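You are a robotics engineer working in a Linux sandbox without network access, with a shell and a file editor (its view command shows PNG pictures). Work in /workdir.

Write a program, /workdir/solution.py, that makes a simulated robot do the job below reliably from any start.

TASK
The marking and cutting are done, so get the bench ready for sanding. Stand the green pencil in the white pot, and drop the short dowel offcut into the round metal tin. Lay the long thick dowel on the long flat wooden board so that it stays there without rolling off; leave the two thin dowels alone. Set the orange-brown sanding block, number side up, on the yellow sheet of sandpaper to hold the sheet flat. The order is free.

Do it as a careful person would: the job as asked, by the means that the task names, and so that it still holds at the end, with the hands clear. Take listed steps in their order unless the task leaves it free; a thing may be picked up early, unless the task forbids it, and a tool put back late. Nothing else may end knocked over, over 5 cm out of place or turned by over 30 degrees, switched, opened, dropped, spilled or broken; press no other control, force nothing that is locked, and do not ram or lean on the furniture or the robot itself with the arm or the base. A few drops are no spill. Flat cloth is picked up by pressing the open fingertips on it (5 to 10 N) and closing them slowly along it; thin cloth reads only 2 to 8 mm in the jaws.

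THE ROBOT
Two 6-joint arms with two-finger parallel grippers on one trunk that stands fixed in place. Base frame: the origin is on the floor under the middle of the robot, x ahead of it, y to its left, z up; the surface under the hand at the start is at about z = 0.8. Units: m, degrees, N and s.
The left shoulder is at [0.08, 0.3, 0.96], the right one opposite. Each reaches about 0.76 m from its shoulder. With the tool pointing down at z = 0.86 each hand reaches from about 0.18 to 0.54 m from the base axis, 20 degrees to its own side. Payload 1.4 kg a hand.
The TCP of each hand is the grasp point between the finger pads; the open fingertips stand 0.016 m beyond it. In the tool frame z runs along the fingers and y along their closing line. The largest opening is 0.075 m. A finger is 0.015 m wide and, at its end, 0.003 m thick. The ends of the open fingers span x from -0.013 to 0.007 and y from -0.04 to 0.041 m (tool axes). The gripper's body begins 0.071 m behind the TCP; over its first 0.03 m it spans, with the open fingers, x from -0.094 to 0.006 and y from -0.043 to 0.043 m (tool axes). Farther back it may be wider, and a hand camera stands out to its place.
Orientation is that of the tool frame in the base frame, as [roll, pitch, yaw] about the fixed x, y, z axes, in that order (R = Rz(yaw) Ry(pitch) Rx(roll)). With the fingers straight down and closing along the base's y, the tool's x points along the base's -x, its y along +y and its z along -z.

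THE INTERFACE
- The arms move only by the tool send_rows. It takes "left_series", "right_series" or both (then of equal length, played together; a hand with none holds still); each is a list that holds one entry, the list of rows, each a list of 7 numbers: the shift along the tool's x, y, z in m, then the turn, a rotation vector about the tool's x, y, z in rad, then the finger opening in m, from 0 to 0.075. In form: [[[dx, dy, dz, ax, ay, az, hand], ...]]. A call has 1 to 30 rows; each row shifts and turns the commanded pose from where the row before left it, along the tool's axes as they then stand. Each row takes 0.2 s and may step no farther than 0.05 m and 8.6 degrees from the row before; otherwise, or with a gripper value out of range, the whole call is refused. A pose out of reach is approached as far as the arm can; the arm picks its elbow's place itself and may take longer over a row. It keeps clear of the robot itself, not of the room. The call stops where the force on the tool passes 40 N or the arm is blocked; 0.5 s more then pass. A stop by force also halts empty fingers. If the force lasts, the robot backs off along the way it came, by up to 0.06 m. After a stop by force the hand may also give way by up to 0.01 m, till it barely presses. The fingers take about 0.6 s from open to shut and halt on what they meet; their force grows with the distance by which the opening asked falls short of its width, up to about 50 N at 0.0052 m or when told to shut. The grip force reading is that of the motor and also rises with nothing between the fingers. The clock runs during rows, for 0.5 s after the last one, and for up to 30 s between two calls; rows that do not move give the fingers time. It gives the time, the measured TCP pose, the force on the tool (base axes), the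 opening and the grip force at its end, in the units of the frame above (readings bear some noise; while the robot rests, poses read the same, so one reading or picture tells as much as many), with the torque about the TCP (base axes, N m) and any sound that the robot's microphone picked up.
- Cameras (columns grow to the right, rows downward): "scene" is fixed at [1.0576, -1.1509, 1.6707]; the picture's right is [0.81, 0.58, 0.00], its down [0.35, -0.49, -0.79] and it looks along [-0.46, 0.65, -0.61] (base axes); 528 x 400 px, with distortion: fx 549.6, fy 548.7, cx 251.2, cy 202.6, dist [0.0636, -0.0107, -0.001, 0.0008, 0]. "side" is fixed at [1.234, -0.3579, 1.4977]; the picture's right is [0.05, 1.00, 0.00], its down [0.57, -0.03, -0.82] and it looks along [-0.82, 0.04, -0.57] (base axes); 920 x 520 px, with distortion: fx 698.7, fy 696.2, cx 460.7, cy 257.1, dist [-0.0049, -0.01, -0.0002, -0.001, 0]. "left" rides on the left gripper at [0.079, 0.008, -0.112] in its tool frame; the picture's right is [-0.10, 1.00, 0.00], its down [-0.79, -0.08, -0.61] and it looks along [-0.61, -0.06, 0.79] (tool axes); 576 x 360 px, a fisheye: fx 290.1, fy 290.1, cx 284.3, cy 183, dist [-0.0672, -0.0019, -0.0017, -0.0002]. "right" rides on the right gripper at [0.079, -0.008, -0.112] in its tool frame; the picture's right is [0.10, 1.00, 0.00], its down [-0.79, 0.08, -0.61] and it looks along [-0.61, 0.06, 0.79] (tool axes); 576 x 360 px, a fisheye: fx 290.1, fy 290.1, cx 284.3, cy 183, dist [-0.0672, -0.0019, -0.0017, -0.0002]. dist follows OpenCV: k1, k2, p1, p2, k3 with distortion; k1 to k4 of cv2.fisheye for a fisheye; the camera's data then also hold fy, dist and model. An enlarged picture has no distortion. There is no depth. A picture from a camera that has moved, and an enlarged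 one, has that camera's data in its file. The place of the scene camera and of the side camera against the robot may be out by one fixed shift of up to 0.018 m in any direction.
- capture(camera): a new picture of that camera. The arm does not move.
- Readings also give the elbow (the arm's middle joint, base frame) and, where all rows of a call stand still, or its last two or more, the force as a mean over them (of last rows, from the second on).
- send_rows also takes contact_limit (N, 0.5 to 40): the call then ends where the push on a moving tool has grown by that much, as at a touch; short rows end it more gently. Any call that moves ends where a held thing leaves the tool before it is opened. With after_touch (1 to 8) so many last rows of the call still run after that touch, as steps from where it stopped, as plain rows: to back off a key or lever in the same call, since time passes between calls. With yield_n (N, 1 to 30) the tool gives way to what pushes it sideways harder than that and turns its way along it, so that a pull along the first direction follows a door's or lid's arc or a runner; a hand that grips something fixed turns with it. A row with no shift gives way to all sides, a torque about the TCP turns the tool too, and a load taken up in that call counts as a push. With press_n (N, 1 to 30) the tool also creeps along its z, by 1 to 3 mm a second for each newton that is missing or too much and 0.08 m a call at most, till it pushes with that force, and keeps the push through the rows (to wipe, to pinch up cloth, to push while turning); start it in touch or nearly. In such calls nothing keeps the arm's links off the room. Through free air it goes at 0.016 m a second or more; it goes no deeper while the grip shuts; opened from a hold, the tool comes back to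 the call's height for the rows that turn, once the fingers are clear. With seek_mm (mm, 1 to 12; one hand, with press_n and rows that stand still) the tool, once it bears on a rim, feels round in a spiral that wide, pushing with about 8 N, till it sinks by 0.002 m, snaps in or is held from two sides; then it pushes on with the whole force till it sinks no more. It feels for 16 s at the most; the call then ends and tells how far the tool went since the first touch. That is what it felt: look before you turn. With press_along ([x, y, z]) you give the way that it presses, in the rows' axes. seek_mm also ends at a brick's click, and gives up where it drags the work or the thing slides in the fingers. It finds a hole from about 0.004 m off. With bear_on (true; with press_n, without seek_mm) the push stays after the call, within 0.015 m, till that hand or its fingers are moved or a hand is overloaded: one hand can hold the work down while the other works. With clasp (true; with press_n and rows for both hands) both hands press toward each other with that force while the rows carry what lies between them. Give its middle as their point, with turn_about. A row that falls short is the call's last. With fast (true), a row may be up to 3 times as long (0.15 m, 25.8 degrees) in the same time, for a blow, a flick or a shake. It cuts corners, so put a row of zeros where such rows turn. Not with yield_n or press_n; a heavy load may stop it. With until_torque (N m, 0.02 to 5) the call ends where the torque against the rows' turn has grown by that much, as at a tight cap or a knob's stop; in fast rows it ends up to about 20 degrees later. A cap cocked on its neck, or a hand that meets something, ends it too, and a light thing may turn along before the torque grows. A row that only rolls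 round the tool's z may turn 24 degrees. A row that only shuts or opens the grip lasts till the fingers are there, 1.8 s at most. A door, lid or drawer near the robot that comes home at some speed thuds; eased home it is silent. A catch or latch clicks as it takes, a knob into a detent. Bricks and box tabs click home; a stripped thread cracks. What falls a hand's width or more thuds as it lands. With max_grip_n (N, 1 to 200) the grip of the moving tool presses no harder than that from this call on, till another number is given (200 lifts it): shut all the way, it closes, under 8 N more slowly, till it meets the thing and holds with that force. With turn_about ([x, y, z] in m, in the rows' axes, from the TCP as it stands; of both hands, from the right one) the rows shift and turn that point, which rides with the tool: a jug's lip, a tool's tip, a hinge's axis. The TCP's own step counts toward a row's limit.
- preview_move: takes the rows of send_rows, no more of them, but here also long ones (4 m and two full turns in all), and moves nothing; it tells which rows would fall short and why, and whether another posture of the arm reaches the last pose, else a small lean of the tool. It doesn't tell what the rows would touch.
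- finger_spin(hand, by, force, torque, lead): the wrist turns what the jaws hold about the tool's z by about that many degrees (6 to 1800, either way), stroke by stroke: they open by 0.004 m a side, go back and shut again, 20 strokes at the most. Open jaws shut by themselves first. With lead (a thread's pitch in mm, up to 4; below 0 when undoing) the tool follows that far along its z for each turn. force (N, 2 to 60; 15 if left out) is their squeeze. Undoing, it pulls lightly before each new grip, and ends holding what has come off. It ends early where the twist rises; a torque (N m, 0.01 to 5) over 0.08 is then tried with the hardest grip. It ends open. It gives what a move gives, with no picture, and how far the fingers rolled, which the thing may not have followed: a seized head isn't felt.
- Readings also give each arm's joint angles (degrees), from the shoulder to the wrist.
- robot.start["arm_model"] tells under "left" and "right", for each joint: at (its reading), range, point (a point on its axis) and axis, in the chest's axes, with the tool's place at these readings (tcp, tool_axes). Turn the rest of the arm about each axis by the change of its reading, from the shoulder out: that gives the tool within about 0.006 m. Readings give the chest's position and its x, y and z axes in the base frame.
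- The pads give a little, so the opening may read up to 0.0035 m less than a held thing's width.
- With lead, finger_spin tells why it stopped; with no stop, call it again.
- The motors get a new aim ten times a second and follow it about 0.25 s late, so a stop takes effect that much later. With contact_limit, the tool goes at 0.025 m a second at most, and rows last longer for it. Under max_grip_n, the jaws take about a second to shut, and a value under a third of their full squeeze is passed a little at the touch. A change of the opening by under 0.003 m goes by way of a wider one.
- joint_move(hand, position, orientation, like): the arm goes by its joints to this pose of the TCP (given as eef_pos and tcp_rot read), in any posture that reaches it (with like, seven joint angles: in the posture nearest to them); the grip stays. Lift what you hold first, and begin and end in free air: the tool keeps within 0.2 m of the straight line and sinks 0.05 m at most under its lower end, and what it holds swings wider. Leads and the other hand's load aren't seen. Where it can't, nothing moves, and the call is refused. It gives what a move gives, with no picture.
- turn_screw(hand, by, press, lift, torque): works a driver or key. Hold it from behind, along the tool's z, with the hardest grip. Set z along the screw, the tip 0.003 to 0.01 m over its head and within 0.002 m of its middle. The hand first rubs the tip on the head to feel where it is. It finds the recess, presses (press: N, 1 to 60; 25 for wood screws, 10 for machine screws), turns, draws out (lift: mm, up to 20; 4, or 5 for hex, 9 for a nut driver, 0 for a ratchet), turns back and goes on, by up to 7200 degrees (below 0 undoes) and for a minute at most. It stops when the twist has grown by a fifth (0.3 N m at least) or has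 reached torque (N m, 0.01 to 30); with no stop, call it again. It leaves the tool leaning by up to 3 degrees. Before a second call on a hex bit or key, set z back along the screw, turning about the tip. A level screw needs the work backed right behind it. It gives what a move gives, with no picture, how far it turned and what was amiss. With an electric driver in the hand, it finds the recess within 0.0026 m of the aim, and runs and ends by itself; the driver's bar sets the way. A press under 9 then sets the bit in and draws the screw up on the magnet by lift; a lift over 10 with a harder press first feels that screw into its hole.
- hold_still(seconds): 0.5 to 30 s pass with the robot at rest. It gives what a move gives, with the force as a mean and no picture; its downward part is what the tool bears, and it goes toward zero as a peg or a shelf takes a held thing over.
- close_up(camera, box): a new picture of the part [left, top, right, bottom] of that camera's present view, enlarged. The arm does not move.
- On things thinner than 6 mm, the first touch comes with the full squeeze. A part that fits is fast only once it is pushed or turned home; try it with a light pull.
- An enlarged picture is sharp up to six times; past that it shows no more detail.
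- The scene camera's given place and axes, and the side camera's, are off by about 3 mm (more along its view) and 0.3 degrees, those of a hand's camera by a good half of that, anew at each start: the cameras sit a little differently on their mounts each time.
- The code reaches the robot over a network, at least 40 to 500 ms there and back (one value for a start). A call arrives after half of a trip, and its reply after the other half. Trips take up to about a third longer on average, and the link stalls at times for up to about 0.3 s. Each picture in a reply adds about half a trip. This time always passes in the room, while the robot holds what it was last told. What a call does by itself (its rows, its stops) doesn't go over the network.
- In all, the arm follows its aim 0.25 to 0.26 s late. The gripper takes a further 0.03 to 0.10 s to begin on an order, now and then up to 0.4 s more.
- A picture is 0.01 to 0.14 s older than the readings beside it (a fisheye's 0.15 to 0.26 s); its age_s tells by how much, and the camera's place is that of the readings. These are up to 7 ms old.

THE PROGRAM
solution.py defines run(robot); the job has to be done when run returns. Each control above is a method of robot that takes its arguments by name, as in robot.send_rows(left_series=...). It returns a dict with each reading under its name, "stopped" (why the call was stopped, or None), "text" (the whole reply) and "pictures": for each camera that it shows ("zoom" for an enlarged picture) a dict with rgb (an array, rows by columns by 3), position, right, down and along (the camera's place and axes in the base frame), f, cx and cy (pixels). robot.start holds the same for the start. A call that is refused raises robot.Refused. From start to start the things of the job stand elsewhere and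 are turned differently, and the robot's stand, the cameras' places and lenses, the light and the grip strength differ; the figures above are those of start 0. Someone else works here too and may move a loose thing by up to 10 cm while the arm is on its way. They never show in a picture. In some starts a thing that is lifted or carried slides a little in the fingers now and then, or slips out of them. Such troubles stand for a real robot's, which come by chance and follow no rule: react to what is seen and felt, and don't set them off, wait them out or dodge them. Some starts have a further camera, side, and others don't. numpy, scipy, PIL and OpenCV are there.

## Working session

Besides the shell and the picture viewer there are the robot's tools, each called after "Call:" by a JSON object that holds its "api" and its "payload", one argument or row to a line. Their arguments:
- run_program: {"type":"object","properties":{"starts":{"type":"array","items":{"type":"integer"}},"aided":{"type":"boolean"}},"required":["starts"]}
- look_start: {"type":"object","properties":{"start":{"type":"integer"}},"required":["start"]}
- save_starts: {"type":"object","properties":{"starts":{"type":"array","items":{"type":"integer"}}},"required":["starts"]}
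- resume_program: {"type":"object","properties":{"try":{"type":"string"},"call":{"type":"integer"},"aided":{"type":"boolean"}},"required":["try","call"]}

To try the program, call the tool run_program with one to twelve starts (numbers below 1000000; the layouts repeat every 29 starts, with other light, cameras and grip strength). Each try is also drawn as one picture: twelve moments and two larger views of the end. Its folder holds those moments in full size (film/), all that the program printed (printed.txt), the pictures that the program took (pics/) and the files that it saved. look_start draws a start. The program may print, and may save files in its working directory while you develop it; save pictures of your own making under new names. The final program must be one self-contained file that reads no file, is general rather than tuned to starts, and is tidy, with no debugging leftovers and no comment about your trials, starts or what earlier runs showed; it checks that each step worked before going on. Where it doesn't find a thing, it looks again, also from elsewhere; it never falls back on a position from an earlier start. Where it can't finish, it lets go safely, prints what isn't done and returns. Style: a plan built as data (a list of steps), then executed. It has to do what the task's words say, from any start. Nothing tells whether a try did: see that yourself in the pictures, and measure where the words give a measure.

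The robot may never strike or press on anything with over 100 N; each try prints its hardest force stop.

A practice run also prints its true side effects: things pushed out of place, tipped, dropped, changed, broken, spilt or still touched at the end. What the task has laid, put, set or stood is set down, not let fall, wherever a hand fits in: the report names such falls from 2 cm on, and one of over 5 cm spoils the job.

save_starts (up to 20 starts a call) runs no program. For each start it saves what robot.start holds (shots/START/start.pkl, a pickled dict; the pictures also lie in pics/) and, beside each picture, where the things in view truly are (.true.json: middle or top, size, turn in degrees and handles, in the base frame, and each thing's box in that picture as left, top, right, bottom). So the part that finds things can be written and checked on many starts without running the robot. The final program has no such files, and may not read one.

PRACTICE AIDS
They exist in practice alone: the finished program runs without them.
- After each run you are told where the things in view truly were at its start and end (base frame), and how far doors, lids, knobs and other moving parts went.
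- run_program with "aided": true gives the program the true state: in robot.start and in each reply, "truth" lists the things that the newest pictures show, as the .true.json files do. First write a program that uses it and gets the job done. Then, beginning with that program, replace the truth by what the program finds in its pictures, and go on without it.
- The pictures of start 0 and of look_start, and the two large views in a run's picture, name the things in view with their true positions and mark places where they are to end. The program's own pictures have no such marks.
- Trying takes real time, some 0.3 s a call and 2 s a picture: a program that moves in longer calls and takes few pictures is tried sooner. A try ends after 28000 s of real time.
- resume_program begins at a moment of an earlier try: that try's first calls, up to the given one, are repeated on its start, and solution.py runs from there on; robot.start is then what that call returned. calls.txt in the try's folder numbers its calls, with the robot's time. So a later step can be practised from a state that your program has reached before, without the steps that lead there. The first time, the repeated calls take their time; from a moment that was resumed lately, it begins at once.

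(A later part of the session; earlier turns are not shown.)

Call:
{"api": "run_program", "payload": {
  "starts": [215,216,217,218,219,220,221,222,223,224,225,226],
  "aided": true
}}

```text
start 215: the program ran to its end; ended at 450 s after 251 calls; force stops 0; side effects: sandpaper was pushed out of place; picture: runs/019_start215/film.png
truly, at the start (base frame, m): pencil middle [0.461, -0.38, 0.804], turned -90.0 degrees; pen pot middle [0.519, -0.536, 0.85], turned 63.0 degrees; dowel end middle [0.619, -0.417, 0.815], turned 76.0 degrees; scrap tin middle [0.602, -0.314, 0.835], turned 65.0 degrees; thick four-spot dowel middle [0.395, -0.305, 0.816], turned -90.0 degrees; backer board top top [0.281, -0.382, 0.838], turned 93.0 degrees; coarse sanding block middle [0.569, 0.058, 0.816], turned -150.0 degrees; sandpaper sheet middle [0.52, -0.16, 0.8], its own corners [[0.599, -0.204, 0.8], [0.579, -0.091, 0.8], [0.441, -0.115, 0.8], [0.461, -0.229, 0.8]], 100% lying open; tape measure middle [0.29, 0.27, 0.833], turned 110.0 degrees; sander switch middle [0.401, 0.457, 0.887], slid to 0.0 (shut 0.0, open 0.016); backer board middle [0.281, -0.382, 0.819], turned 93.0 degrees; palm sander middle [0.365, 0.474, 0.867], turned 164.0 degrees; battery pack middle [0.289, 0.518, 0.885], turned 162.0 degrees; fine sanding block middle [0.65, 0.28, 0.816], turned 82.0 degrees; thin dowel middle [0.697, -0.29, 0.808], turned 90.0 degrees; thin dowel middle [0.736, -0.32, 0.808], turned 90.0 degrees
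truly, at the end (base frame, m): pencil middle [0.511, -0.52, 0.882], turned -67.0 degrees; pen pot middle [0.519, -0.536, 0.85], turned 63.0 degrees; dowel end middle [0.577, -0.31, 0.819], turned 51.0 degrees; scrap tin middle [0.602, -0.314, 0.835], turned 65.0 degrees; thick four-spot dowel middle [0.282, -0.381, 0.854], turned -87.0 degrees; backer board top top [0.281, -0.382, 0.838], turned 93.0 degrees; coarse sanding block middle [0.422, -0.178, 0.816], turned -164.0 degrees; sandpaper sheet middle [0.422, -0.178, 0.8], its own corners [[0.505, -0.215, 0.8], [0.474, -0.104, 0.8], [0.339, -0.142, 0.801], [0.37, -0.252, 0.8]], 100% lying open; tape measure middle [0.29, 0.27, 0.833], turned 110.0 degrees; sander switch middle [0.401, 0.457, 0.887], slid to 0.0 (shut 0.0, open 0.016); backer board middle [0.281, -0.382, 0.819], turned 93.0 degrees; palm sander middle [0.365, 0.474, 0.867], turned 164.0 degrees; battery pack middle [0.289, 0.518, 0.885], turned 162.0 degrees; fine sanding block middle [0.65, 0.28, 0.816], turned 82.0 degrees
truly, parts that move: sander switch slides from 0 (shut) to 16 (open) mm: 0 at the start, 0 to 0 on the way, 0 at the end; drill direction switch slides from -6 (shut) to 6 (open) mm: 6 at the start, 6 to 6 on the way, 6 at the end
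#63 JUMP right offcut 47 
#64 JUMP scene offcut 47 
#151 JUMP scene sheet 104 
153 check block_lies_on_sheet False in 26 calls
#196 JUMP right pencil 102 
200 backed off pencil
The bench is ready for sanding.

start 216: the program ran to its end; ended at 392 s after 187 calls; force stops 0; side effects: none; picture: runs/019_start216/film.png
truly, at the start (base frame, m): pencil middle [0.625, -0.399, 0.804], turned 178.0 degrees; pen pot middle [0.557, -0.606, 0.85], turned 57.0 degrees; dowel end middle [0.601, -0.457, 0.815], turned 34.0 degrees; scrap tin middle [0.632, -0.298, 0.835], turned -98.0 degrees; thick four-spot dowel middle [0.45, -0.38, 0.816], turned 90.0 degrees; backer board top top [0.331, -0.382, 0.838], turned 93.0 degrees; coarse sanding block middle [0.566, 0.094, 0.816], turned 31.0 degrees; sandpaper sheet middle [0.57, -0.16, 0.8], its own corners [[0.649, -0.204, 0.8], [0.629, -0.091, 0.8], [0.491, -0.115, 0.8], [0.511, -0.229, 0.8]], 100% lying open; tape measure middle [0.34, 0.27, 0.833], turned 110.0 degrees; sander switch middle [0.451, 0.457, 0.887], slid to 0.0 (shut 0.0, open 0.016); palm sander middle [0.415, 0.474, 0.867], turned 164.0 degrees; battery pack middle [0.339, 0.518, 0.885], turned 162.0 degrees; backer board middle [0.331, -0.382, 0.819], turned 93.0 degrees; fine sanding block middle [0.7, 0.28, 0.816], turned 82.0 degrees; cordless drill middle [0.399, -0.908, 0.936], turned -62.0 degrees; battery pack middle [0.398, -0.906, 0.823], turned -62.0 degrees
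truly, at the end (base frame, m): pencil middle [0.539, -0.599, 0.883], turned 148.0 degrees; pen pot middle [0.557, -0.606, 0.85], turned 57.0 degrees; dowel end middle [0.656, -0.301, 0.82], turned 79.0 degrees; scrap tin middle [0.632, -0.298, 0.835], turned -98.0 degrees; thick four-spot dowel middle [0.33, -0.382, 0.854], turned 93.0 degrees; backer board top top [0.331, -0.382, 0.838], turned 93.0 degrees; coarse sanding block middle [0.569, -0.159, 0.816], turned 11.0 degrees; sandpaper sheet middle [0.57, -0.16, 0.8], its own corners [[0.649, -0.204, 0.8], [0.629, -0.091, 0.8], [0.491, -0.115, 0.801], [0.511, -0.228, 0.8]], 100% lying open; tape measure middle [0.34, 0.27, 0.833], turned 110.0 degrees; backer board middle [0.331, -0.382, 0.819], turned 93.0 degrees; sander switch middle [0.451, 0.457, 0.887], slid to 0.0 (shut 0.0, open 0.016); palm sander middle [0.415, 0.474, 0.867], turned 164.0 degrees
truly, parts that move: sander switch slides from 0 (shut) to 16 (open) mm: 0 at the start, 0 to 0 on the way, 0 at the end; drill direction switch slides from -6 (shut) to 6 (open) mm: 6 at the start, 6 to 6 on the way, 6 at the end; drill speed switch slides from 0 (shut) to 14 (open) mm: 0 at the start, 0 to 0 on the way, 0 at the end; drill trigger slides from 0 (shut) to 10 (open) mm: -0 at the start, -0 to -0 on the way, -0 at the end
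The bench is ready for sanding.

start 217: the program ran to its end; ended at 274 s after 168 calls; force stops 0; side effects: none; picture: runs/019_start217/film.png
truly, at the start (base frame, m): pencil middle [0.47, -0.36, 0.804], turned 90.0 degrees; pen pot middle [0.512, -0.566, 0.85], turned -136.0 degrees; dowel end middle [0.525, -0.43, 0.815], turned 0.0 degrees; scrap tin middle [0.567, -0.325, 0.835], turned 74.0 degrees; thick four-spot dowel middle [0.4, -0.33, 0.816], turned 90.0 degrees; backer board top top [0.281, -0.332, 0.838], turned 93.0 degrees; coarse sanding block middle [0.511, 0.041, 0.816], turned 148.0 degrees; sandpaper sheet middle [0.52, -0.11, 0.8], its own corners [[0.599, -0.154, 0.8], [0.579, -0.041, 0.8], [0.441, -0.065, 0.8], [0.461, -0.179, 0.8]], 100% lying open; tape measure middle [0.29, 0.32, 0.833], turned 110.0 degrees; sander switch middle [0.401, 0.507, 0.887], slid to 0.0 (shut 0.0, open 0.016); palm sander middle [0.365, 0.524, 0.867], turned 164.0 degrees; fine sanding block middle [0.65, 0.33, 0.816], turned 82.0 degrees; cordless drill middle [0.349, -0.858, 0.936], turned -62.0 degrees; drill direction switch middle [0.351, -0.85, 0.962], slid to 0.006 (shut -0.006, open 0.006); battery pack middle [0.348, -0.856, 0.823], turned -62.0 degrees; drill speed switch middle [0.357, -0.872, 1.028], slid to 0.0 (shut 0.0, open 0.014)
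truly, at the end (base frame, m): pencil middle [0.523, -0.58, 0.882], turned 123.0 degrees; pen pot middle [0.512, -0.566, 0.85], turned -136.0 degrees; dowel end middle [0.581, -0.349, 0.819], turned 23.0 degrees; scrap tin middle [0.567, -0.325, 0.835], turned 74.0 degrees; thick four-spot dowel middle [0.279, -0.332, 0.854], turned 93.0 degrees; backer board top top [0.281, -0.332, 0.838], turned 93.0 degrees; coarse sanding block middle [0.52, -0.112, 0.816], turned 170.0 degrees; sandpaper sheet middle [0.521, -0.111, 0.8], its own corners [[0.6, -0.155, 0.8], [0.58, -0.042, 0.8], [0.442, -0.066, 0.8], [0.462, -0.179, 0.8]], 100% lying open; tape measure middle [0.29, 0.32, 0.833], turned 110.0 degrees; backer board middle [0.281, -0.332, 0.819], turned 93.0 degrees; sander switch middle [0.401, 0.507, 0.887], slid to 0.0 (shut 0.0, open 0.016); palm sander middle [0.365, 0.524, 0.867], turned 164.0 degrees; fine sanding block middle [0.65, 0.33, 0.816], turned 82.0 degrees
truly, parts that move: sander switch slides from 0 (shut) to 16 (open) mm: 0 at the start, 0 to 0 on the way, 0 at the end; drill direction switch slides from -6 (shut) to 6 (open) mm: 6 at the start, 6 to 6 on the way, 6 at the end; drill speed switch slides from 0 (shut) to 14 (open) mm: 0 at the start, 0 to 0 on the way, 0 at the end; drill trigger slides from 0 (shut) to 10 (open) mm: -0 at the start, -0 to -0 on the way, -0 at the end; spare bar clamp release lever turns from 0 (shut) to 22 (open) degrees: -0 at the start, -0 to -0 on the way, -0 at the end; spare bar clamp trigger turns from 0 (shut) to 24 (open) degrees: -0 at the start, -0 to -0 on the way, -0 at the end
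#75 JUMP right pencil 27 
#81 JUMP right pencil 29 
The bench is ready for sanding.

start 218: the program ran to its end; ended at 361 s after 187 calls; force stops 0; side effects: none; picture: runs/019_start218/film.png
truly, at the start (base frame, m): pencil middle [0.471, -0.375, 0.804], turned 91.0 degrees; pen pot middle [0.521, -0.658, 0.85], turned 30.0 degrees; dowel end middle [0.559, -0.448, 0.815], turned -34.0 degrees; scrap tin middle [0.546, -0.329, 0.835], turned 178.0 degrees; thick four-spot dowel middle [0.388, -0.297, 0.816], turned -88.0 degrees; backer board top top [0.281, -0.382, 0.838], turned 93.0 degrees; coarse sanding block middle [0.513, 0.043, 0.816], turned -11.0 degrees; sandpaper sheet middle [0.52, -0.16, 0.8], its own corners [[0.599, -0.204, 0.8], [0.579, -0.091, 0.8], [0.441, -0.115, 0.8], [0.461, -0.229, 0.8]], 100% lying open; tape measure middle [0.29, 0.27, 0.833], turned 110.0 degrees; sander switch middle [0.401, 0.457, 0.887], slid to 0.0 (shut 0.0, open 0.016); backer board middle [0.281, -0.382, 0.819], turned 93.0 degrees; palm sander middle [0.365, 0.474, 0.867], turned 164.0 degrees; battery pack middle [0.289, 0.518, 0.885], turned 162.0 degrees; fine sanding block middle [0.65, 0.28, 0.816], turned 82.0 degrees; thin dowel middle [0.697, -0.29, 0.808], turned 90.0 degrees; thin dowel middle [0.736, -0.32, 0.808], turned 90.0 degrees
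truly, at the end (base frame, m): pencil middle [0.519, -0.64, 0.882], turned -88.0 degrees; pen pot middle [0.521, -0.658, 0.85], turned 30.0 degrees; dowel end middle [0.548, -0.328, 0.819], turned 59.0 degrees; scrap tin middle [0.546, -0.329, 0.835], turned 178.0 degrees; thick four-spot dowel middle [0.281, -0.382, 0.854], turned -87.0 degrees; backer board top top [0.281, -0.382, 0.838], turned 93.0 degrees; coarse sanding block middle [0.525, -0.158, 0.816], turned 10.0 degrees; sandpaper sheet middle [0.517, -0.16, 0.8], its own corners [[0.596, -0.203, 0.8], [0.575, -0.09, 0.8], [0.437, -0.117, 0.801], [0.459, -0.229, 0.8]], 100% lying open; tape measure middle [0.29, 0.27, 0.833], turned 110.0 degrees; sander switch middle [0.401, 0.457, 0.887], slid to 0.0 (shut 0.0, open 0.016); backer board middle [0.281, -0.382, 0.819], turned 93.0 degrees; palm sander middle [0.365, 0.474, 0.867], turned 164.0 degrees; battery pack middle [0.289, 0.518, 0.885], turned 162.0 degrees; fine sanding block middle [0.65, 0.28, 0.816], turned 82.0 degrees
truly, parts that move: sander switch slides from 0 (shut) to 16 (open) mm: 0 at the start, 0 to 0 on the way, 0 at the end; drill direction switch slides from -6 (shut) to 6 (open) mm: 6 at the start, 6 to 6 on the way, 6 at the end; drill speed switch slides from 0 (shut) to 14 (open) mm: 0 at the start, 0 to 0 on the way, 0 at the end; drill trigger slides from 0 (shut) to 10 (open) mm: -0 at the start, -0 to -0 on the way, -0 at the end; spare bar clamp release lever turns from 0 (shut) to 22 (open) degrees: -0 at the start, -0 to -0 on the way, -0 at the end
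#156 JUMP scene pencil 13 right
The bench is ready for sanding.

start 219: the program ran to its end; ended at 299 s after 181 calls; force stops 0; side effects: none; picture: runs/019_start219/film.png
truly, at the start (base frame, m): pencil middle [0.512, -0.416, 0.804], turned -106.0 degrees; pen pot middle [0.622, -0.64, 0.85], turned -112.0 degrees; dowel end middle [0.683, -0.431, 0.815], turned 58.0 degrees; scrap tin middle [0.635, -0.307, 0.835], turned -127.0 degrees; thick four-spot dowel middle [0.45, -0.38, 0.816], turned 90.0 degrees; backer board top top [0.331, -0.382, 0.838], turned 93.0 degrees; coarse sanding block middle [0.488, 0.088, 0.816], turned -6.0 degrees; sandpaper sheet middle [0.57, -0.16, 0.8], its own corners [[0.649, -0.204, 0.8], [0.629, -0.091, 0.8], [0.491, -0.115, 0.8], [0.511, -0.229, 0.8]], 100% lying open; tape measure middle [0.34, 0.27, 0.833], turned 110.0 degrees; sander switch middle [0.451, 0.457, 0.887], slid to 0.0 (shut 0.0, open 0.016); palm sander middle [0.415, 0.474, 0.867], turned 164.0 degrees; battery pack middle [0.339, 0.518, 0.885], turned 162.0 degrees; backer board middle [0.331, -0.382, 0.819], turned 93.0 degrees; fine sanding block middle [0.7, 0.28, 0.816], turned 82.0 degrees; cordless drill middle [0.399, -0.908, 0.936], turned -62.0 degrees; battery pack middle [0.398, -0.906, 0.823], turned -62.0 degrees
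truly, at the end (base frame, m): pencil middle [0.603, -0.637, 0.883], turned 169.0 degrees; pen pot middle [0.622, -0.64, 0.85], turned -111.0 degrees; dowel end middle [0.609, -0.3, 0.82], turned 74.0 degrees; scrap tin middle [0.635, -0.307, 0.835], turned -127.0 degrees; thick four-spot dowel middle [0.333, -0.38, 0.854], turned 93.0 degrees; backer board top top [0.331, -0.382, 0.838], turned 93.0 degrees; coarse sanding block middle [0.568, -0.159, 0.816], turned 10.0 degrees; sandpaper sheet middle [0.57, -0.16, 0.8], its own corners [[0.648, -0.205, 0.8], [0.629, -0.091, 0.8], [0.491, -0.116, 0.801], [0.511, -0.229, 0.8]], 100% lying open; tape measure middle [0.34, 0.27, 0.833], turned 110.0 degrees; backer board middle [0.331, -0.382, 0.819], turned 93.0 degrees; sander switch middle [0.451, 0.457, 0.887], slid to 0.0 (shut 0.0, open 0.016); battery pack middle [0.339, 0.518, 0.885], turned 162.0 degrees; palm sander middle [0.415, 0.474, 0.867], turned 164.0 degrees
truly, parts that move: sander switch slides from 0 (shut) to 16 (open) mm: 0 at the start, 0 to 0 on the way, 0 at the end; drill direction switch slides from -6 (shut) to 6 (open) mm: 6 at the start, 6 to 6 on the way, 6 at the end; drill speed switch slides from 0 (shut) to 14 (open) mm: 0 at the start, 0 to 0 on the way, 0 at the end; spare bar clamp release lever turns from 0 (shut) to 22 (open) degrees: -0 at the start, -0 to -0 on the way, -0 at the end; spare bar clamp trigger turns from 0 (shut) to 24 (open) degrees: -0 at the start, -0 to -0 on the way, -0 at the end
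The bench is ready for sanding.

start 220: the program ran to its end; ended at 270 s after 162 calls; force stops 0; side effects: pencil is still touched; picture: runs/019_start220/film.png
truly, at the start (base frame, m): pencil middle [0.534, -0.419, 0.804], turned -176.0 degrees; pen pot middle [0.496, -0.589, 0.85], turned -26.0 degrees; dowel end middle [0.611, -0.523, 0.815], turned -107.0 degrees; scrap tin middle [0.528, -0.306, 0.835], turned -89.0 degrees; thick four-spot dowel middle [0.4, -0.33, 0.816], turned 90.0 degrees; backer board top top [0.281, -0.332, 0.838], turned 93.0 degrees; coarse sanding block middle [0.558, 0.153, 0.816], turned 48.0 degrees; sandpaper sheet middle [0.52, -0.11, 0.8], its own corners [[0.599, -0.154, 0.8], [0.579, -0.041, 0.8], [0.441, -0.065, 0.8], [0.461, -0.179, 0.8]], 100% lying open; tape measure middle [0.29, 0.32, 0.833], turned 110.0 degrees; sander switch middle [0.401, 0.507, 0.887], slid to 0.0 (shut 0.0, open 0.016); palm sander middle [0.365, 0.524, 0.867], turned 164.0 degrees; fine sanding block middle [0.65, 0.33, 0.816], turned 82.0 degrees; cordless drill middle [0.349, -0.858, 0.936], turned -62.0 degrees; battery pack middle [0.348, -0.856, 0.823], turned -62.0 degrees; drill direction switch middle [0.351, -0.85, 0.962], slid to 0.006 (shut -0.006, open 0.006); battery pack middle [0.289, 0.568, 0.885], turned 162.0 degrees
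truly, at the end (base frame, m): pencil middle [0.511, -0.588, 0.893], turned 180.0 degrees; pen pot middle [0.496, -0.589, 0.85], turned -26.0 degrees; dowel end middle [0.524, -0.314, 0.819], turned -29.0 degrees; scrap tin middle [0.528, -0.306, 0.835], turned -89.0 degrees; thick four-spot dowel middle [0.283, -0.332, 0.854], turned 93.0 degrees; backer board top top [0.281, -0.332, 0.838], turned 93.0 degrees; coarse sanding block middle [0.518, -0.113, 0.816], turned -11.0 degrees; sandpaper sheet middle [0.519, -0.109, 0.8], its own corners [[0.597, -0.154, 0.8], [0.578, -0.041, 0.8], [0.44, -0.065, 0.8], [0.459, -0.178, 0.8]], 100% lying open; tape measure middle [0.29, 0.32, 0.833], turned 110.0 degrees; drill direction switch middle [0.351, -0.85, 0.962], slid to 0.006 (shut -0.006, open 0.006); palm sander middle [0.365, 0.524, 0.867], turned 164.0 degrees; cordless drill middle [0.349, -0.858, 0.936], turned -62.0 degrees; spare bar clamp middle [0.663, -0.938, 0.811], turned -80.0 degrees; spare bar clamp release lever middle [0.595, -0.875, 0.81], turned to -0.0 degrees (shut 0.0, open 22.0); battery pack middle [0.348, -0.856, 0.823], turned -62.0 degrees; spare bar clamp trigger middle [0.568, -0.909, 0.811], turned to -0.0 degrees (shut 0.0, open 24.0)
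truly, parts that move: sander switch slides from 0 (shut) to 16 (open) mm: 0 at the start, 0 to 0 on the way, 0 at the end; drill direction switch slides from -6 (shut) to 6 (open) mm: 6 at the start, 6 to 6 on the way, 6 at the end; drill speed switch slides from 0 (shut) to 14 (open) mm: 0 at the start, 0 to 0 on the way, 0 at the end; spare bar clamp release lever turns from 0 (shut) to 22 (open) degrees: -0 at the start, -0 to -0 on the way, -0 at the end; spare bar clamp trigger turns from 0 (shut) to 24 (open) degrees: -0 at the start, -0 to -0 on the way, -0 at the end; spare bar clamp sliding jaw slides from 0 (shut) to 155 (open) mm: 35 at the start, 35 to 35 on the way, 35 at the end; drill chuck turns from 0 (shut) to 360 (open) degrees: 0 at the start, 0 to 0 on the way, 0 at the end
 off pencil
TROUBLE CRASH Traceback (most recent call last):
  File "solution.py", line 1746, in run
    try: _run(_Spy(robot))
         ~~~~^^^^^^^^^^^^^
  File "solution.py", line 1650, in run
    carry_out(rig, step)
    ~~~~~~~~~^^^^^^^^^^^
  File "solution.py", line 1642, in carry_out
    return any(succeeds(rig, step.words, attempt) for _ in range(ATTEMPTS))
  File "solution.py", line 1642, in <genexpr>
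    return any(succeeds(rig, step.words, attempt) for _ in range(ATTEMPTS))
               ~~~~~~~~^^^^^^^^^^^^^^^^^^^^^^^^^^
  File "solution.py", line 1628, in succeeds
    return action(rig)
  File "solution.py", line 1638, in attempt
    place(rig, step, hand)
    ~~~~~^^^^^^^^^^^^^^^^^
  File "solution.py", line 1491, in place
    sight(rig, [target], (hand, *rig.fixed_cameras))
    ~~~~~^^^^^^^^^^^^^^^^^^^^^^^^^^^^^^^^^^^^^^^^^^^
  File "solution.py", line 1344, in sight
    unseen -= rig.look(camera, [name for name in KINDS if name in unseen]).seen
              ~~~~~~~~^^^^^^^^^^^^^^^^^^^^^^^^^^^^^^^^^^^^^^^^^^^^^^^^^^^^
  File "solution.py", line 1684, in _dlook
    P0={n:w.pose(n) for n in w.anchors}; t=_time.process_time(); v=_look(s,camera,*a,**k)
                                                                   ~~~~~^^^^^^^^^^^^^^^^^
  File "solution.py", line 1288, in look
    return self.world.observe(camera, self.robot.capture(camera=camera)["pictures"][camera], wanted)
           ~~~~~~~~~~~~~~~~~~^^^^^^^^^^^^^^^^^^^^^^^^^^^^^^^^^^^^^^^^^^^^^^^^^^^^^^^^^^^^^^^^^^^^^^^
  File "solution.py", line 805, in observe
    pose = self.rival(view, name)
  File "solution.py", line 751, in rival
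    starts += self.candidates(view, name, tone_map)
              ~~~~~~~~~~~~~~~^^^^^^^^^^^^^^^^^^^^^^
  File "solution.py", line 722, in candidates
    found = search(view, kind, tone_map, low, high, kind.rest)
  File "solution.py", line 457, in search
    found.append(polish(view, kind, tone_map, Pose(places[k], turns[k])))
                 ~~~~~~^^^^^^^^^^^^^^^^^^^^^^^^^^^^^^^^^^^^^^^^^^^^^^^^^
  File "solution.py", line 469, in polish
    scores = np.array([match_scores(view, kind, tone_map, option, shifts) for option in turned])
                       ~~~~~~~~~~~~^^^^^^^^^^^^^^^^^^^^^^^^^^^^^^^^^^^^^^
  File "solution.py", line 430, in match_scores
    probes = np.vstack([points[pick] - kind.inset * outward[pick], points[pick] + 0.007 * outward[pick],
                        ~~~~~~^^^^^^
IndexError: index 0 is out of bounds for axis 0 with size 0

start 221: the program ran to its end; ended at 381 s after 182 calls; force stops 0; side effects: none; picture: runs/019_start221/film.png
truly, at the start (base frame, m): pencil middle [0.529, -0.322, 0.804], turned -75.0 degrees; pen pot middle [0.551, -0.697, 0.85], turned -72.0 degrees; dowel end middle [0.685, -0.574, 0.815], turned 121.0 degrees; scrap tin middle [0.64, -0.316, 0.835], turned -4.0 degrees; thick four-spot dowel middle [0.45, -0.38, 0.816], turned 90.0 degrees; backer board top top [0.331, -0.382, 0.838], turned 93.0 degrees; coarse sanding block middle [0.629, 0.075, 0.816], turned -107.0 degrees; sandpaper sheet middle [0.57, -0.16, 0.8], its own corners [[0.649, -0.204, 0.8], [0.629, -0.091, 0.8], [0.491, -0.115, 0.8], [0.511, -0.229, 0.8]], 100% lying open; tape measure middle [0.34, 0.27, 0.833], turned 110.0 degrees; backer board middle [0.331, -0.382, 0.819], turned 93.0 degrees; sander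 switch middle [0.451, 0.457, 0.887], slid to 0.0 (shut 0.0, open 0.016); palm sander middle [0.415, 0.474, 0.867], turned 164.0 degrees; battery pack middle [0.339, 0.518, 0.885], turned 162.0 degrees; fine sanding block middle [0.7, 0.28, 0.816], turned 82.0 degrees; thin dowel middle [0.747, -0.29, 0.808], turned 90.0 degrees; thin dowel middle [0.786, -0.32, 0.808], turned 90.0 degrees
truly, at the end (base frame, m): pencil middle [0.568, -0.704, 0.882], turned 164.0 degrees; pen pot middle [0.551, -0.697, 0.85], turned -72.0 degrees; dowel end middle [0.613, -0.309, 0.82], turned 80.0 degrees; scrap tin middle [0.64, -0.316, 0.835], turned -4.0 degrees; thick four-spot dowel middle [0.332, -0.38, 0.854], turned 94.0 degrees; backer board top top [0.331, -0.382, 0.838], turned 93.0 degrees; coarse sanding block middle [0.579, -0.157, 0.816], turned -159.0 degrees; sandpaper sheet middle [0.57, -0.16, 0.8], its own corners [[0.649, -0.205, 0.8], [0.629, -0.091, 0.8], [0.491, -0.115, 0.801], [0.511, -0.229, 0.8]], 100% lying open; tape measure middle [0.34, 0.27, 0.833], turned 110.0 degrees; backer board middle [0.331, -0.382, 0.819], turned 93.0 degrees; sander switch middle [0.451, 0.457, 0.887], slid to 0.0 (shut 0.0, open 0.016); battery pack middle [0.339, 0.518, 0.885], turned 162.0 degrees; palm sander middle [0.415, 0.474, 0.867], turned 164.0 degrees
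truly, parts that move: sander switch slides from 0 (shut) to 16 (open) mm: 0 at the start, 0 to 0 on the way, 0 at the end; spare bar clamp release lever turns from 0 (shut) to 22 (open) degrees: -0 at the start, -0 to -0 on the way, -0 at the end; drill speed switch slides from 0 (shut) to 14 (open) mm: 0 at the start, 0 to 0 on the way, 0 at the end; drill direction switch slides from -6 (shut) to 6 (open) mm: 6 at the start, 6 to 6 on the way, 6 at the end; drill trigger slides from 0 (shut) to 10 (open) mm: -0 at the start, -0 to -0 on the way, -0 at the end
#147 JUMP side pencil 29 right
#151 JUMP scene pencil 27 right
The bench is ready for sanding.

start 222: the program ran to its end; ended at 315 s after 180 calls; force stops 0; side effects: none; picture: runs/019_start222/film.png
truly, at the start (base frame, m): pencil middle [0.559, -0.421, 0.804], turned -150.0 degrees; pen pot middle [0.593, -0.705, 0.85], turned 149.0 degrees; dowel end middle [0.605, -0.514, 0.815], turned -144.0 degrees; scrap tin middle [0.594, -0.287, 0.835], turned 98.0 degrees; thick four-spot dowel middle [0.45, -0.38, 0.816], turned 90.0 degrees; backer board top top [0.331, -0.382, 0.838], turned 93.0 degrees; coarse sanding block middle [0.633, 0.005, 0.816], turned 56.0 degrees; sandpaper sheet middle [0.57, -0.16, 0.8], its own corners [[0.649, -0.204, 0.8], [0.629, -0.091, 0.8], [0.491, -0.115, 0.8], [0.511, -0.229, 0.8]], 100% lying open; tape measure middle [0.34, 0.27, 0.833], turned 110.0 degrees; sander switch middle [0.451, 0.457, 0.887], slid to 0.0 (shut 0.0, open 0.016); palm sander middle [0.415, 0.474, 0.867], turned 164.0 degrees; battery pack middle [0.339, 0.518, 0.885], turned 162.0 degrees; backer board middle [0.331, -0.382, 0.819], turned 93.0 degrees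; fine sanding block middle [0.7, 0.28, 0.816], turned 82.0 degrees; cordless drill middle [0.399, -0.908, 0.936], turned -62.0 degrees; battery pack middle [0.398, -0.906, 0.823], turned -62.0 degrees
truly, at the end (base frame, m): pencil middle [0.602, -0.721, 0.883], turned 134.0 degrees; pen pot middle [0.593, -0.705, 0.85], turned 149.0 degrees; dowel end middle [0.576, -0.268, 0.82], turned -126.0 degrees; scrap tin middle [0.594, -0.287, 0.835], turned 98.0 degrees; thick four-spot dowel middle [0.332, -0.382, 0.854], turned 94.0 degrees; backer board top top [0.331, -0.382, 0.838], turned 93.0 degrees; coarse sanding block middle [0.565, -0.161, 0.816], turned 10.0 degrees; sandpaper sheet middle [0.57, -0.16, 0.8], its own corners [[0.648, -0.205, 0.8], [0.629, -0.091, 0.8], [0.491, -0.116, 0.801], [0.511, -0.229, 0.8]], 100% lying open; tape measure middle [0.34, 0.27, 0.833], turned 110.0 degrees; backer board middle [0.331, -0.382, 0.819], turned 93.0 degrees; sander switch middle [0.451, 0.457, 0.887], slid to 0.0 (shut 0.0, open 0.016); palm sander middle [0.415, 0.474, 0.867], turned 164.0 degrees
truly, parts that move: sander switch slides from 0 (shut) to 16 (open) mm: 0 at the start, 0 to 0 on the way, 0 at the end; drill direction switch slides from -6 (shut) to 6 (open) mm: 6 at the start, 6 to 6 on the way, 6 at the end; spare bar clamp release lever turns from 0 (shut) to 22 (open) degrees: -0 at the start, -0 to -0 on the way, -0 at the end; spare bar clamp trigger turns from 0 (shut) to 24 (open) degrees: -0 at the start, -0 to -0 on the way, -0 at the end; drill speed switch slides from 0 (shut) to 14 (open) mm: 0 at the start, 0 to 0 on the way, 0 at the end; drill trigger slides from 0 (shut) to 10 (open) mm: -0 at the start, -0 to -0 on the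 way, -0 at the end
#58 JUMP right pencil 30 
#59 JUMP scene pencil 31 
#77 JUMP right pencil 69 
#85 JUMP right pencil 70 
#132 JUMP right block 79 
#133 JUMP scene block 86 
The bench is ready for sanding.

start 223: the program ran to its end; ended at 366 s after 177 calls; force stops 0; side effects: none; picture: runs/019_start223/film.png
truly, at the start (base frame, m): pencil middle [0.503, -0.363, 0.804], turned -103.0 degrees; pen pot middle [0.582, -0.701, 0.85], turned 92.0 degrees; dowel end middle [0.544, -0.49, 0.815], turned 163.0 degrees; scrap tin middle [0.639, -0.335, 0.835], turned 37.0 degrees; thick four-spot dowel middle [0.45, -0.38, 0.816], turned 90.0 degrees; backer board top top [0.331, -0.382, 0.838], turned 93.0 degrees; coarse sanding block middle [0.471, 0.091, 0.816], turned 137.0 degrees; sandpaper sheet middle [0.57, -0.16, 0.8], its own corners [[0.649, -0.204, 0.8], [0.629, -0.091, 0.8], [0.491, -0.115, 0.8], [0.511, -0.229, 0.8]], 100% lying open; tape measure middle [0.34, 0.27, 0.833], turned 110.0 degrees; sander switch middle [0.451, 0.457, 0.887], slid to 0.0 (shut 0.0, open 0.016); palm sander middle [0.415, 0.474, 0.867], turned 164.0 degrees; battery pack middle [0.339, 0.518, 0.885], turned 162.0 degrees; backer board middle [0.331, -0.382, 0.819], turned 93.0 degrees; fine sanding block middle [0.7, 0.28, 0.816], turned 82.0 degrees; cordless drill middle [0.399, -0.908, 0.936], turned -62.0 degrees; battery pack middle [0.398, -0.906, 0.823], turned -62.0 degrees
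truly, at the end (base frame, m): pencil middle [0.588, -0.717, 0.882], turned 115.0 degrees; pen pot middle [0.582, -0.701, 0.85], turned 92.0 degrees; dowel end middle [0.656, -0.339, 0.819], turned -80.0 degrees; scrap tin middle [0.639, -0.335, 0.835], turned 37.0 degrees; thick four-spot dowel middle [0.331, -0.384, 0.854], turned 93.0 degrees; backer board top top [0.331, -0.382, 0.838], turned 93.0 degrees; coarse sanding block middle [0.568, -0.159, 0.816], turned 151.0 degrees; sandpaper sheet middle [0.57, -0.16, 0.8], its own corners [[0.649, -0.204, 0.8], [0.629, -0.091, 0.8], [0.491, -0.115, 0.801], [0.511, -0.229, 0.8]], 100% lying open; tape measure middle [0.34, 0.27, 0.833], turned 110.0 degrees; backer board middle [0.331, -0.382, 0.819], turned 93.0 degrees; sander switch middle [0.451, 0.457, 0.887], slid to 0.0 (shut 0.0, open 0.016); battery pack middle [0.339, 0.518, 0.885], turned 162.0 degrees; palm sander middle [0.415, 0.474, 0.867], turned 164.0 degrees
truly, parts that move: sander switch slides from 0 (shut) to 16 (open) mm: 0 at the start, 0 to 0 on the way, 0 at the end; drill direction switch slides from -6 (shut) to 6 (open) mm: 6 at the start, 6 to 6 on the way, 6 at the end; drill speed switch slides from 0 (shut) to 14 (open) mm: 0 at the start, 0 to 0 on the way, 0 at the end; drill trigger slides from 0 (shut) to 10 (open) mm: -0 at the start, -0 to -0 on the way, -0 at the end; spare bar clamp release lever turns from 0 (shut) to 22 (open) degrees: -0 at the start, -0 to -0 on the way, -0 at the end
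The bench is ready for sanding.

start 224: the program ran to its end; ended at 348 s after 174 calls; force stops 0; side effects: none; picture: runs/019_start224/film.png
truly, at the start (base frame, m): pencil middle [0.47, -0.41, 0.804], turned 90.0 degrees; pen pot middle [0.492, -0.68, 0.85], turned 8.0 degrees; dowel end middle [0.601, -0.494, 0.815], turned -54.0 degrees; scrap tin middle [0.539, -0.326, 0.835], turned -87.0 degrees; thick four-spot dowel middle [0.4, -0.38, 0.816], turned 90.0 degrees; backer board top top [0.281, -0.382, 0.838], turned 93.0 degrees; coarse sanding block middle [0.584, -0.006, 0.816], turned -142.0 degrees; sandpaper sheet middle [0.52, -0.16, 0.8], its own corners [[0.599, -0.204, 0.8], [0.579, -0.091, 0.8], [0.441, -0.115, 0.8], [0.461, -0.229, 0.8]], 100% lying open; tape measure middle [0.29, 0.27, 0.833], turned 110.0 degrees; sander switch middle [0.401, 0.457, 0.887], slid to 0.0 (shut 0.0, open 0.016); backer board middle [0.281, -0.382, 0.819], turned 93.0 degrees; palm sander middle [0.365, 0.474, 0.867], turned 164.0 degrees; battery pack middle [0.289, 0.518, 0.885], turned 162.0 degrees; fine sanding block middle [0.65, 0.28, 0.816], turned 82.0 degrees; thin dowel middle [0.697, -0.29, 0.808], turned 90.0 degrees; thin dowel middle [0.736, -0.32, 0.808], turned 90.0 degrees
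truly, at the end (base frame, m): pencil middle [0.505, -0.693, 0.882], turned 131.0 degrees; pen pot middle [0.492, -0.68, 0.85], turned 8.0 degrees; dowel end middle [0.514, -0.336, 0.819], turned 131.0 degrees; scrap tin middle [0.539, -0.326, 0.835], turned -87.0 degrees; thick four-spot dowel middle [0.283, -0.382, 0.854], turned 93.0 degrees; backer board top top [0.281, -0.382, 0.838], turned 93.0 degrees; coarse sanding block middle [0.529, -0.155, 0.816], turned -169.0 degrees; sandpaper sheet middle [0.523, -0.167, 0.8], its own corners [[0.603, -0.21, 0.8], [0.581, -0.097, 0.8], [0.444, -0.124, 0.8], [0.465, -0.237, 0.8]], 100% lying open; tape measure middle [0.29, 0.27, 0.833], turned 110.0 degrees; sander switch middle [0.401, 0.457, 0.887], slid to 0.0 (shut 0.0, open 0.016); backer board middle [0.281, -0.382, 0.819], turned 93.0 degrees; palm sander middle [0.365, 0.474, 0.867], turned 164.0 degrees; battery pack middle [0.289, 0.518, 0.885], turned 162.0 degrees; fine sanding block middle [0.65, 0.28, 0.816], turned 82.0 degrees
truly, parts that move: sander switch slides from 0 (shut) to 16 (open) mm: 0 at the start, 0 to 0 on the way, 0 at the end; drill speed switch slides from 0 (shut) to 14 (open) mm: 0 at the start, 0 to 0 on the way, 0 at the end; drill direction switch slides from -6 (shut) to 6 (open) mm: 6 at the start, 6 to 6 on the way, 6 at the end; drill trigger slides from 0 (shut) to 10 (open) mm: -0 at the start, -0 to -0 on the way, -0 at the end
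The bench is ready for sanding.

start 225: the program ran to its end; ended at 324 s after 165 calls; force stops 0; side effects: none; picture: runs/019_start225/film.png
truly, at the start (base frame, m): pencil middle [0.479, -0.253, 0.804], turned 90.0 degrees; pen pot middle [0.613, -0.497, 0.85], turned -21.0 degrees; dowel end middle [0.586, -0.383, 0.815], turned 29.0 degrees; scrap tin middle [0.562, -0.216, 0.835], turned 3.0 degrees; thick four-spot dowel middle [0.4, -0.23, 0.816], turned 90.0 degrees; backer board top top [0.281, -0.232, 0.838], turned 93.0 degrees; coarse sanding block middle [0.571, 0.179, 0.816], turned 29.0 degrees; sandpaper sheet middle [0.52, -0.01, 0.8], its own corners [[0.599, -0.054, 0.8], [0.579, 0.059, 0.8], [0.441, 0.035, 0.8], [0.461, -0.079, 0.8]], 100% lying open; backer board middle [0.281, -0.232, 0.819], turned 93.0 degrees; tape measure middle [0.29, 0.42, 0.833], turned 110.0 degrees; fine sanding block middle [0.65, 0.43, 0.816], turned 82.0 degrees; palm sander middle [0.365, 0.624, 0.867], turned 164.0 degrees; thin dowel middle [0.697, -0.14, 0.808], turned 90.0 degrees; thin dowel middle [0.736, -0.17, 0.808], turned 90.0 degrees
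truly, at the end (base frame, m): pencil middle [0.596, -0.502, 0.882], turned 19.0 degrees; pen pot middle [0.613, -0.497, 0.85], turned -21.0 degrees; dowel end middle [0.55, -0.22, 0.819], turned 73.0 degrees; scrap tin middle [0.562, -0.216, 0.835], turned 3.0 degrees; thick four-spot dowel middle [0.28, -0.233, 0.854], turned 93.0 degrees; backer board top top [0.281, -0.232, 0.838], turned 93.0 degrees; coarse sanding block middle [0.522, -0.009, 0.816], turned 10.0 degrees; sandpaper sheet middle [0.518, -0.01, 0.8], its own corners [[0.597, -0.055, 0.8], [0.577, 0.059, 0.8], [0.439, 0.035, 0.801], [0.459, -0.078, 0.8]], 100% lying open; backer board middle [0.281, -0.232, 0.819], turned 93.0 degrees; tape measure middle [0.29, 0.42, 0.833], turned 110.0 degrees; fine sanding block middle [0.65, 0.43, 0.816], turned 82.0 degrees
truly, parts that move: drill direction switch slides from -6 (shut) to 6 (open) mm: 6 at the start, 6 to 6 on the way, 6 at the end; drill trigger slides from 0 (shut) to 10 (open) mm: -0 at the start, -0 to -0 on the way, -0 at the end; drill speed switch slides from 0 (shut) to 14 (open) mm: 0 at the start, 0 to 0 on the way, 0 at the end; spare bar clamp release lever turns from 0 (shut) to 22 (open) degrees: -0 at the start, -0 to -0 on the way, -0 at the end; sander switch slides from 0 (shut) to 16 (open) mm: 0 at the start, 0 to 0 on the way, 0 at the end; spare bar clamp trigger turns from 0 (shut) to 24 (open) degrees: -0 at the start, -0 to -0 on the way, -0 at the end; spare bar clamp sliding jaw slides from 0 (shut) to 155 (open) mm: 35 at the start, 35 to 35 on the way, 35 at the end
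The bench is ready for sanding.

start 226: the program ran to its end; ended at 339 s after 192 calls; force stops 0; side effects: none; picture: runs/019_start226/film.png
truly, at the start (base frame, m): pencil middle [0.447, -0.324, 0.804], turned 94.0 degrees; pen pot middle [0.571, -0.633, 0.85], turned 103.0 degrees; dowel end middle [0.648, -0.504, 0.815], turned -36.0 degrees; scrap tin middle [0.569, -0.281, 0.835], turned -162.0 degrees; thick four-spot dowel middle [0.4, -0.33, 0.816], turned 90.0 degrees; backer board top top [0.281, -0.332, 0.838], turned 93.0 degrees; coarse sanding block middle [0.467, 0.134, 0.816], turned -17.0 degrees; sandpaper sheet middle [0.52, -0.11, 0.8], its own corners [[0.599, -0.154, 0.8], [0.579, -0.041, 0.8], [0.441, -0.065, 0.8], [0.461, -0.179, 0.8]], 100% lying open; tape measure middle [0.29, 0.32, 0.833], turned 110.0 degrees; backer board middle [0.281, -0.332, 0.819], turned 93.0 degrees; sander switch middle [0.401, 0.507, 0.887], slid to 0.0 (shut 0.0, open 0.016); palm sander middle [0.365, 0.524, 0.867], turned 164.0 degrees; fine sanding block middle [0.65, 0.33, 0.816], turned 82.0 degrees; battery pack middle [0.289, 0.568, 0.885], turned 162.0 degrees; thin dowel middle [0.697, -0.24, 0.808], turned 90.0 degrees; thin dowel middle [0.736, -0.27, 0.808], turned 90.0 degrees
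truly, at the end (base frame, m): pencil middle [0.552, -0.635, 0.884], turned 171.0 degrees; pen pot middle [0.571, -0.633, 0.85], turned 103.0 degrees; dowel end middle [0.554, -0.305, 0.819], turned 157.0 degrees; scrap tin middle [0.569, -0.281, 0.835], turned -162.0 degrees; thick four-spot dowel middle [0.281, -0.332, 0.854], turned 94.0 degrees; backer board top top [0.281, -0.332, 0.838], turned 93.0 degrees; coarse sanding block middle [0.518, -0.109, 0.816], turned -10.0 degrees; sandpaper sheet middle [0.52, -0.11, 0.8], its own corners [[0.599, -0.155, 0.8], [0.579, -0.041, 0.8], [0.441, -0.066, 0.8], [0.461, -0.179, 0.8]], 100% lying open; tape measure middle [0.29, 0.32, 0.833], turned 110.0 degrees; backer board middle [0.281, -0.332, 0.819], turned 93.0 degrees; sander switch middle [0.401, 0.507, 0.887], slid to 0.0 (shut 0.0, open 0.016); palm sander middle [0.365, 0.524, 0.867], turned 164.0 degrees; battery pack middle [0.289, 0.568, 0.885], turned 162.0 degrees; fine sanding block middle [0.65, 0.33, 0.816], turned 82.0 degrees
truly, parts that move: sander switch slides from 0 (shut) to 16 (open) mm: 0 at the start, 0 to 0 on the way, 0 at the end; drill direction switch slides from -6 (shut) to 6 (open) mm: 6 at the start, 6 to 6 on the way, 6 at the end; spare bar clamp release lever turns from 0 (shut) to 22 (open) degrees: -0 at the start, -0 to -0 on the way, -0 at the end; drill speed switch slides from 0 (shut) to 14 (open) mm: 0 at the start, 0 to 0 on the way, 0 at the end; drill trigger slides from 0 (shut) to 10 (open) mm: -0 at the start, -0 to -0 on the way, -0 at the end; spare bar clamp trigger turns from 0 (shut) to 24 (open) degrees: -0 at the start, -0 to -0 on the way, -0 at the end
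#140 STOPPED stopped in row 6 (right hand): the held thing left the tool; the commanded pose is now the measured one
While trying to stand the pencil in the pot: the pencil slipped out of the fingers
#162 JUMP scene pencil 19 right
The bench is ready for sanding.
```

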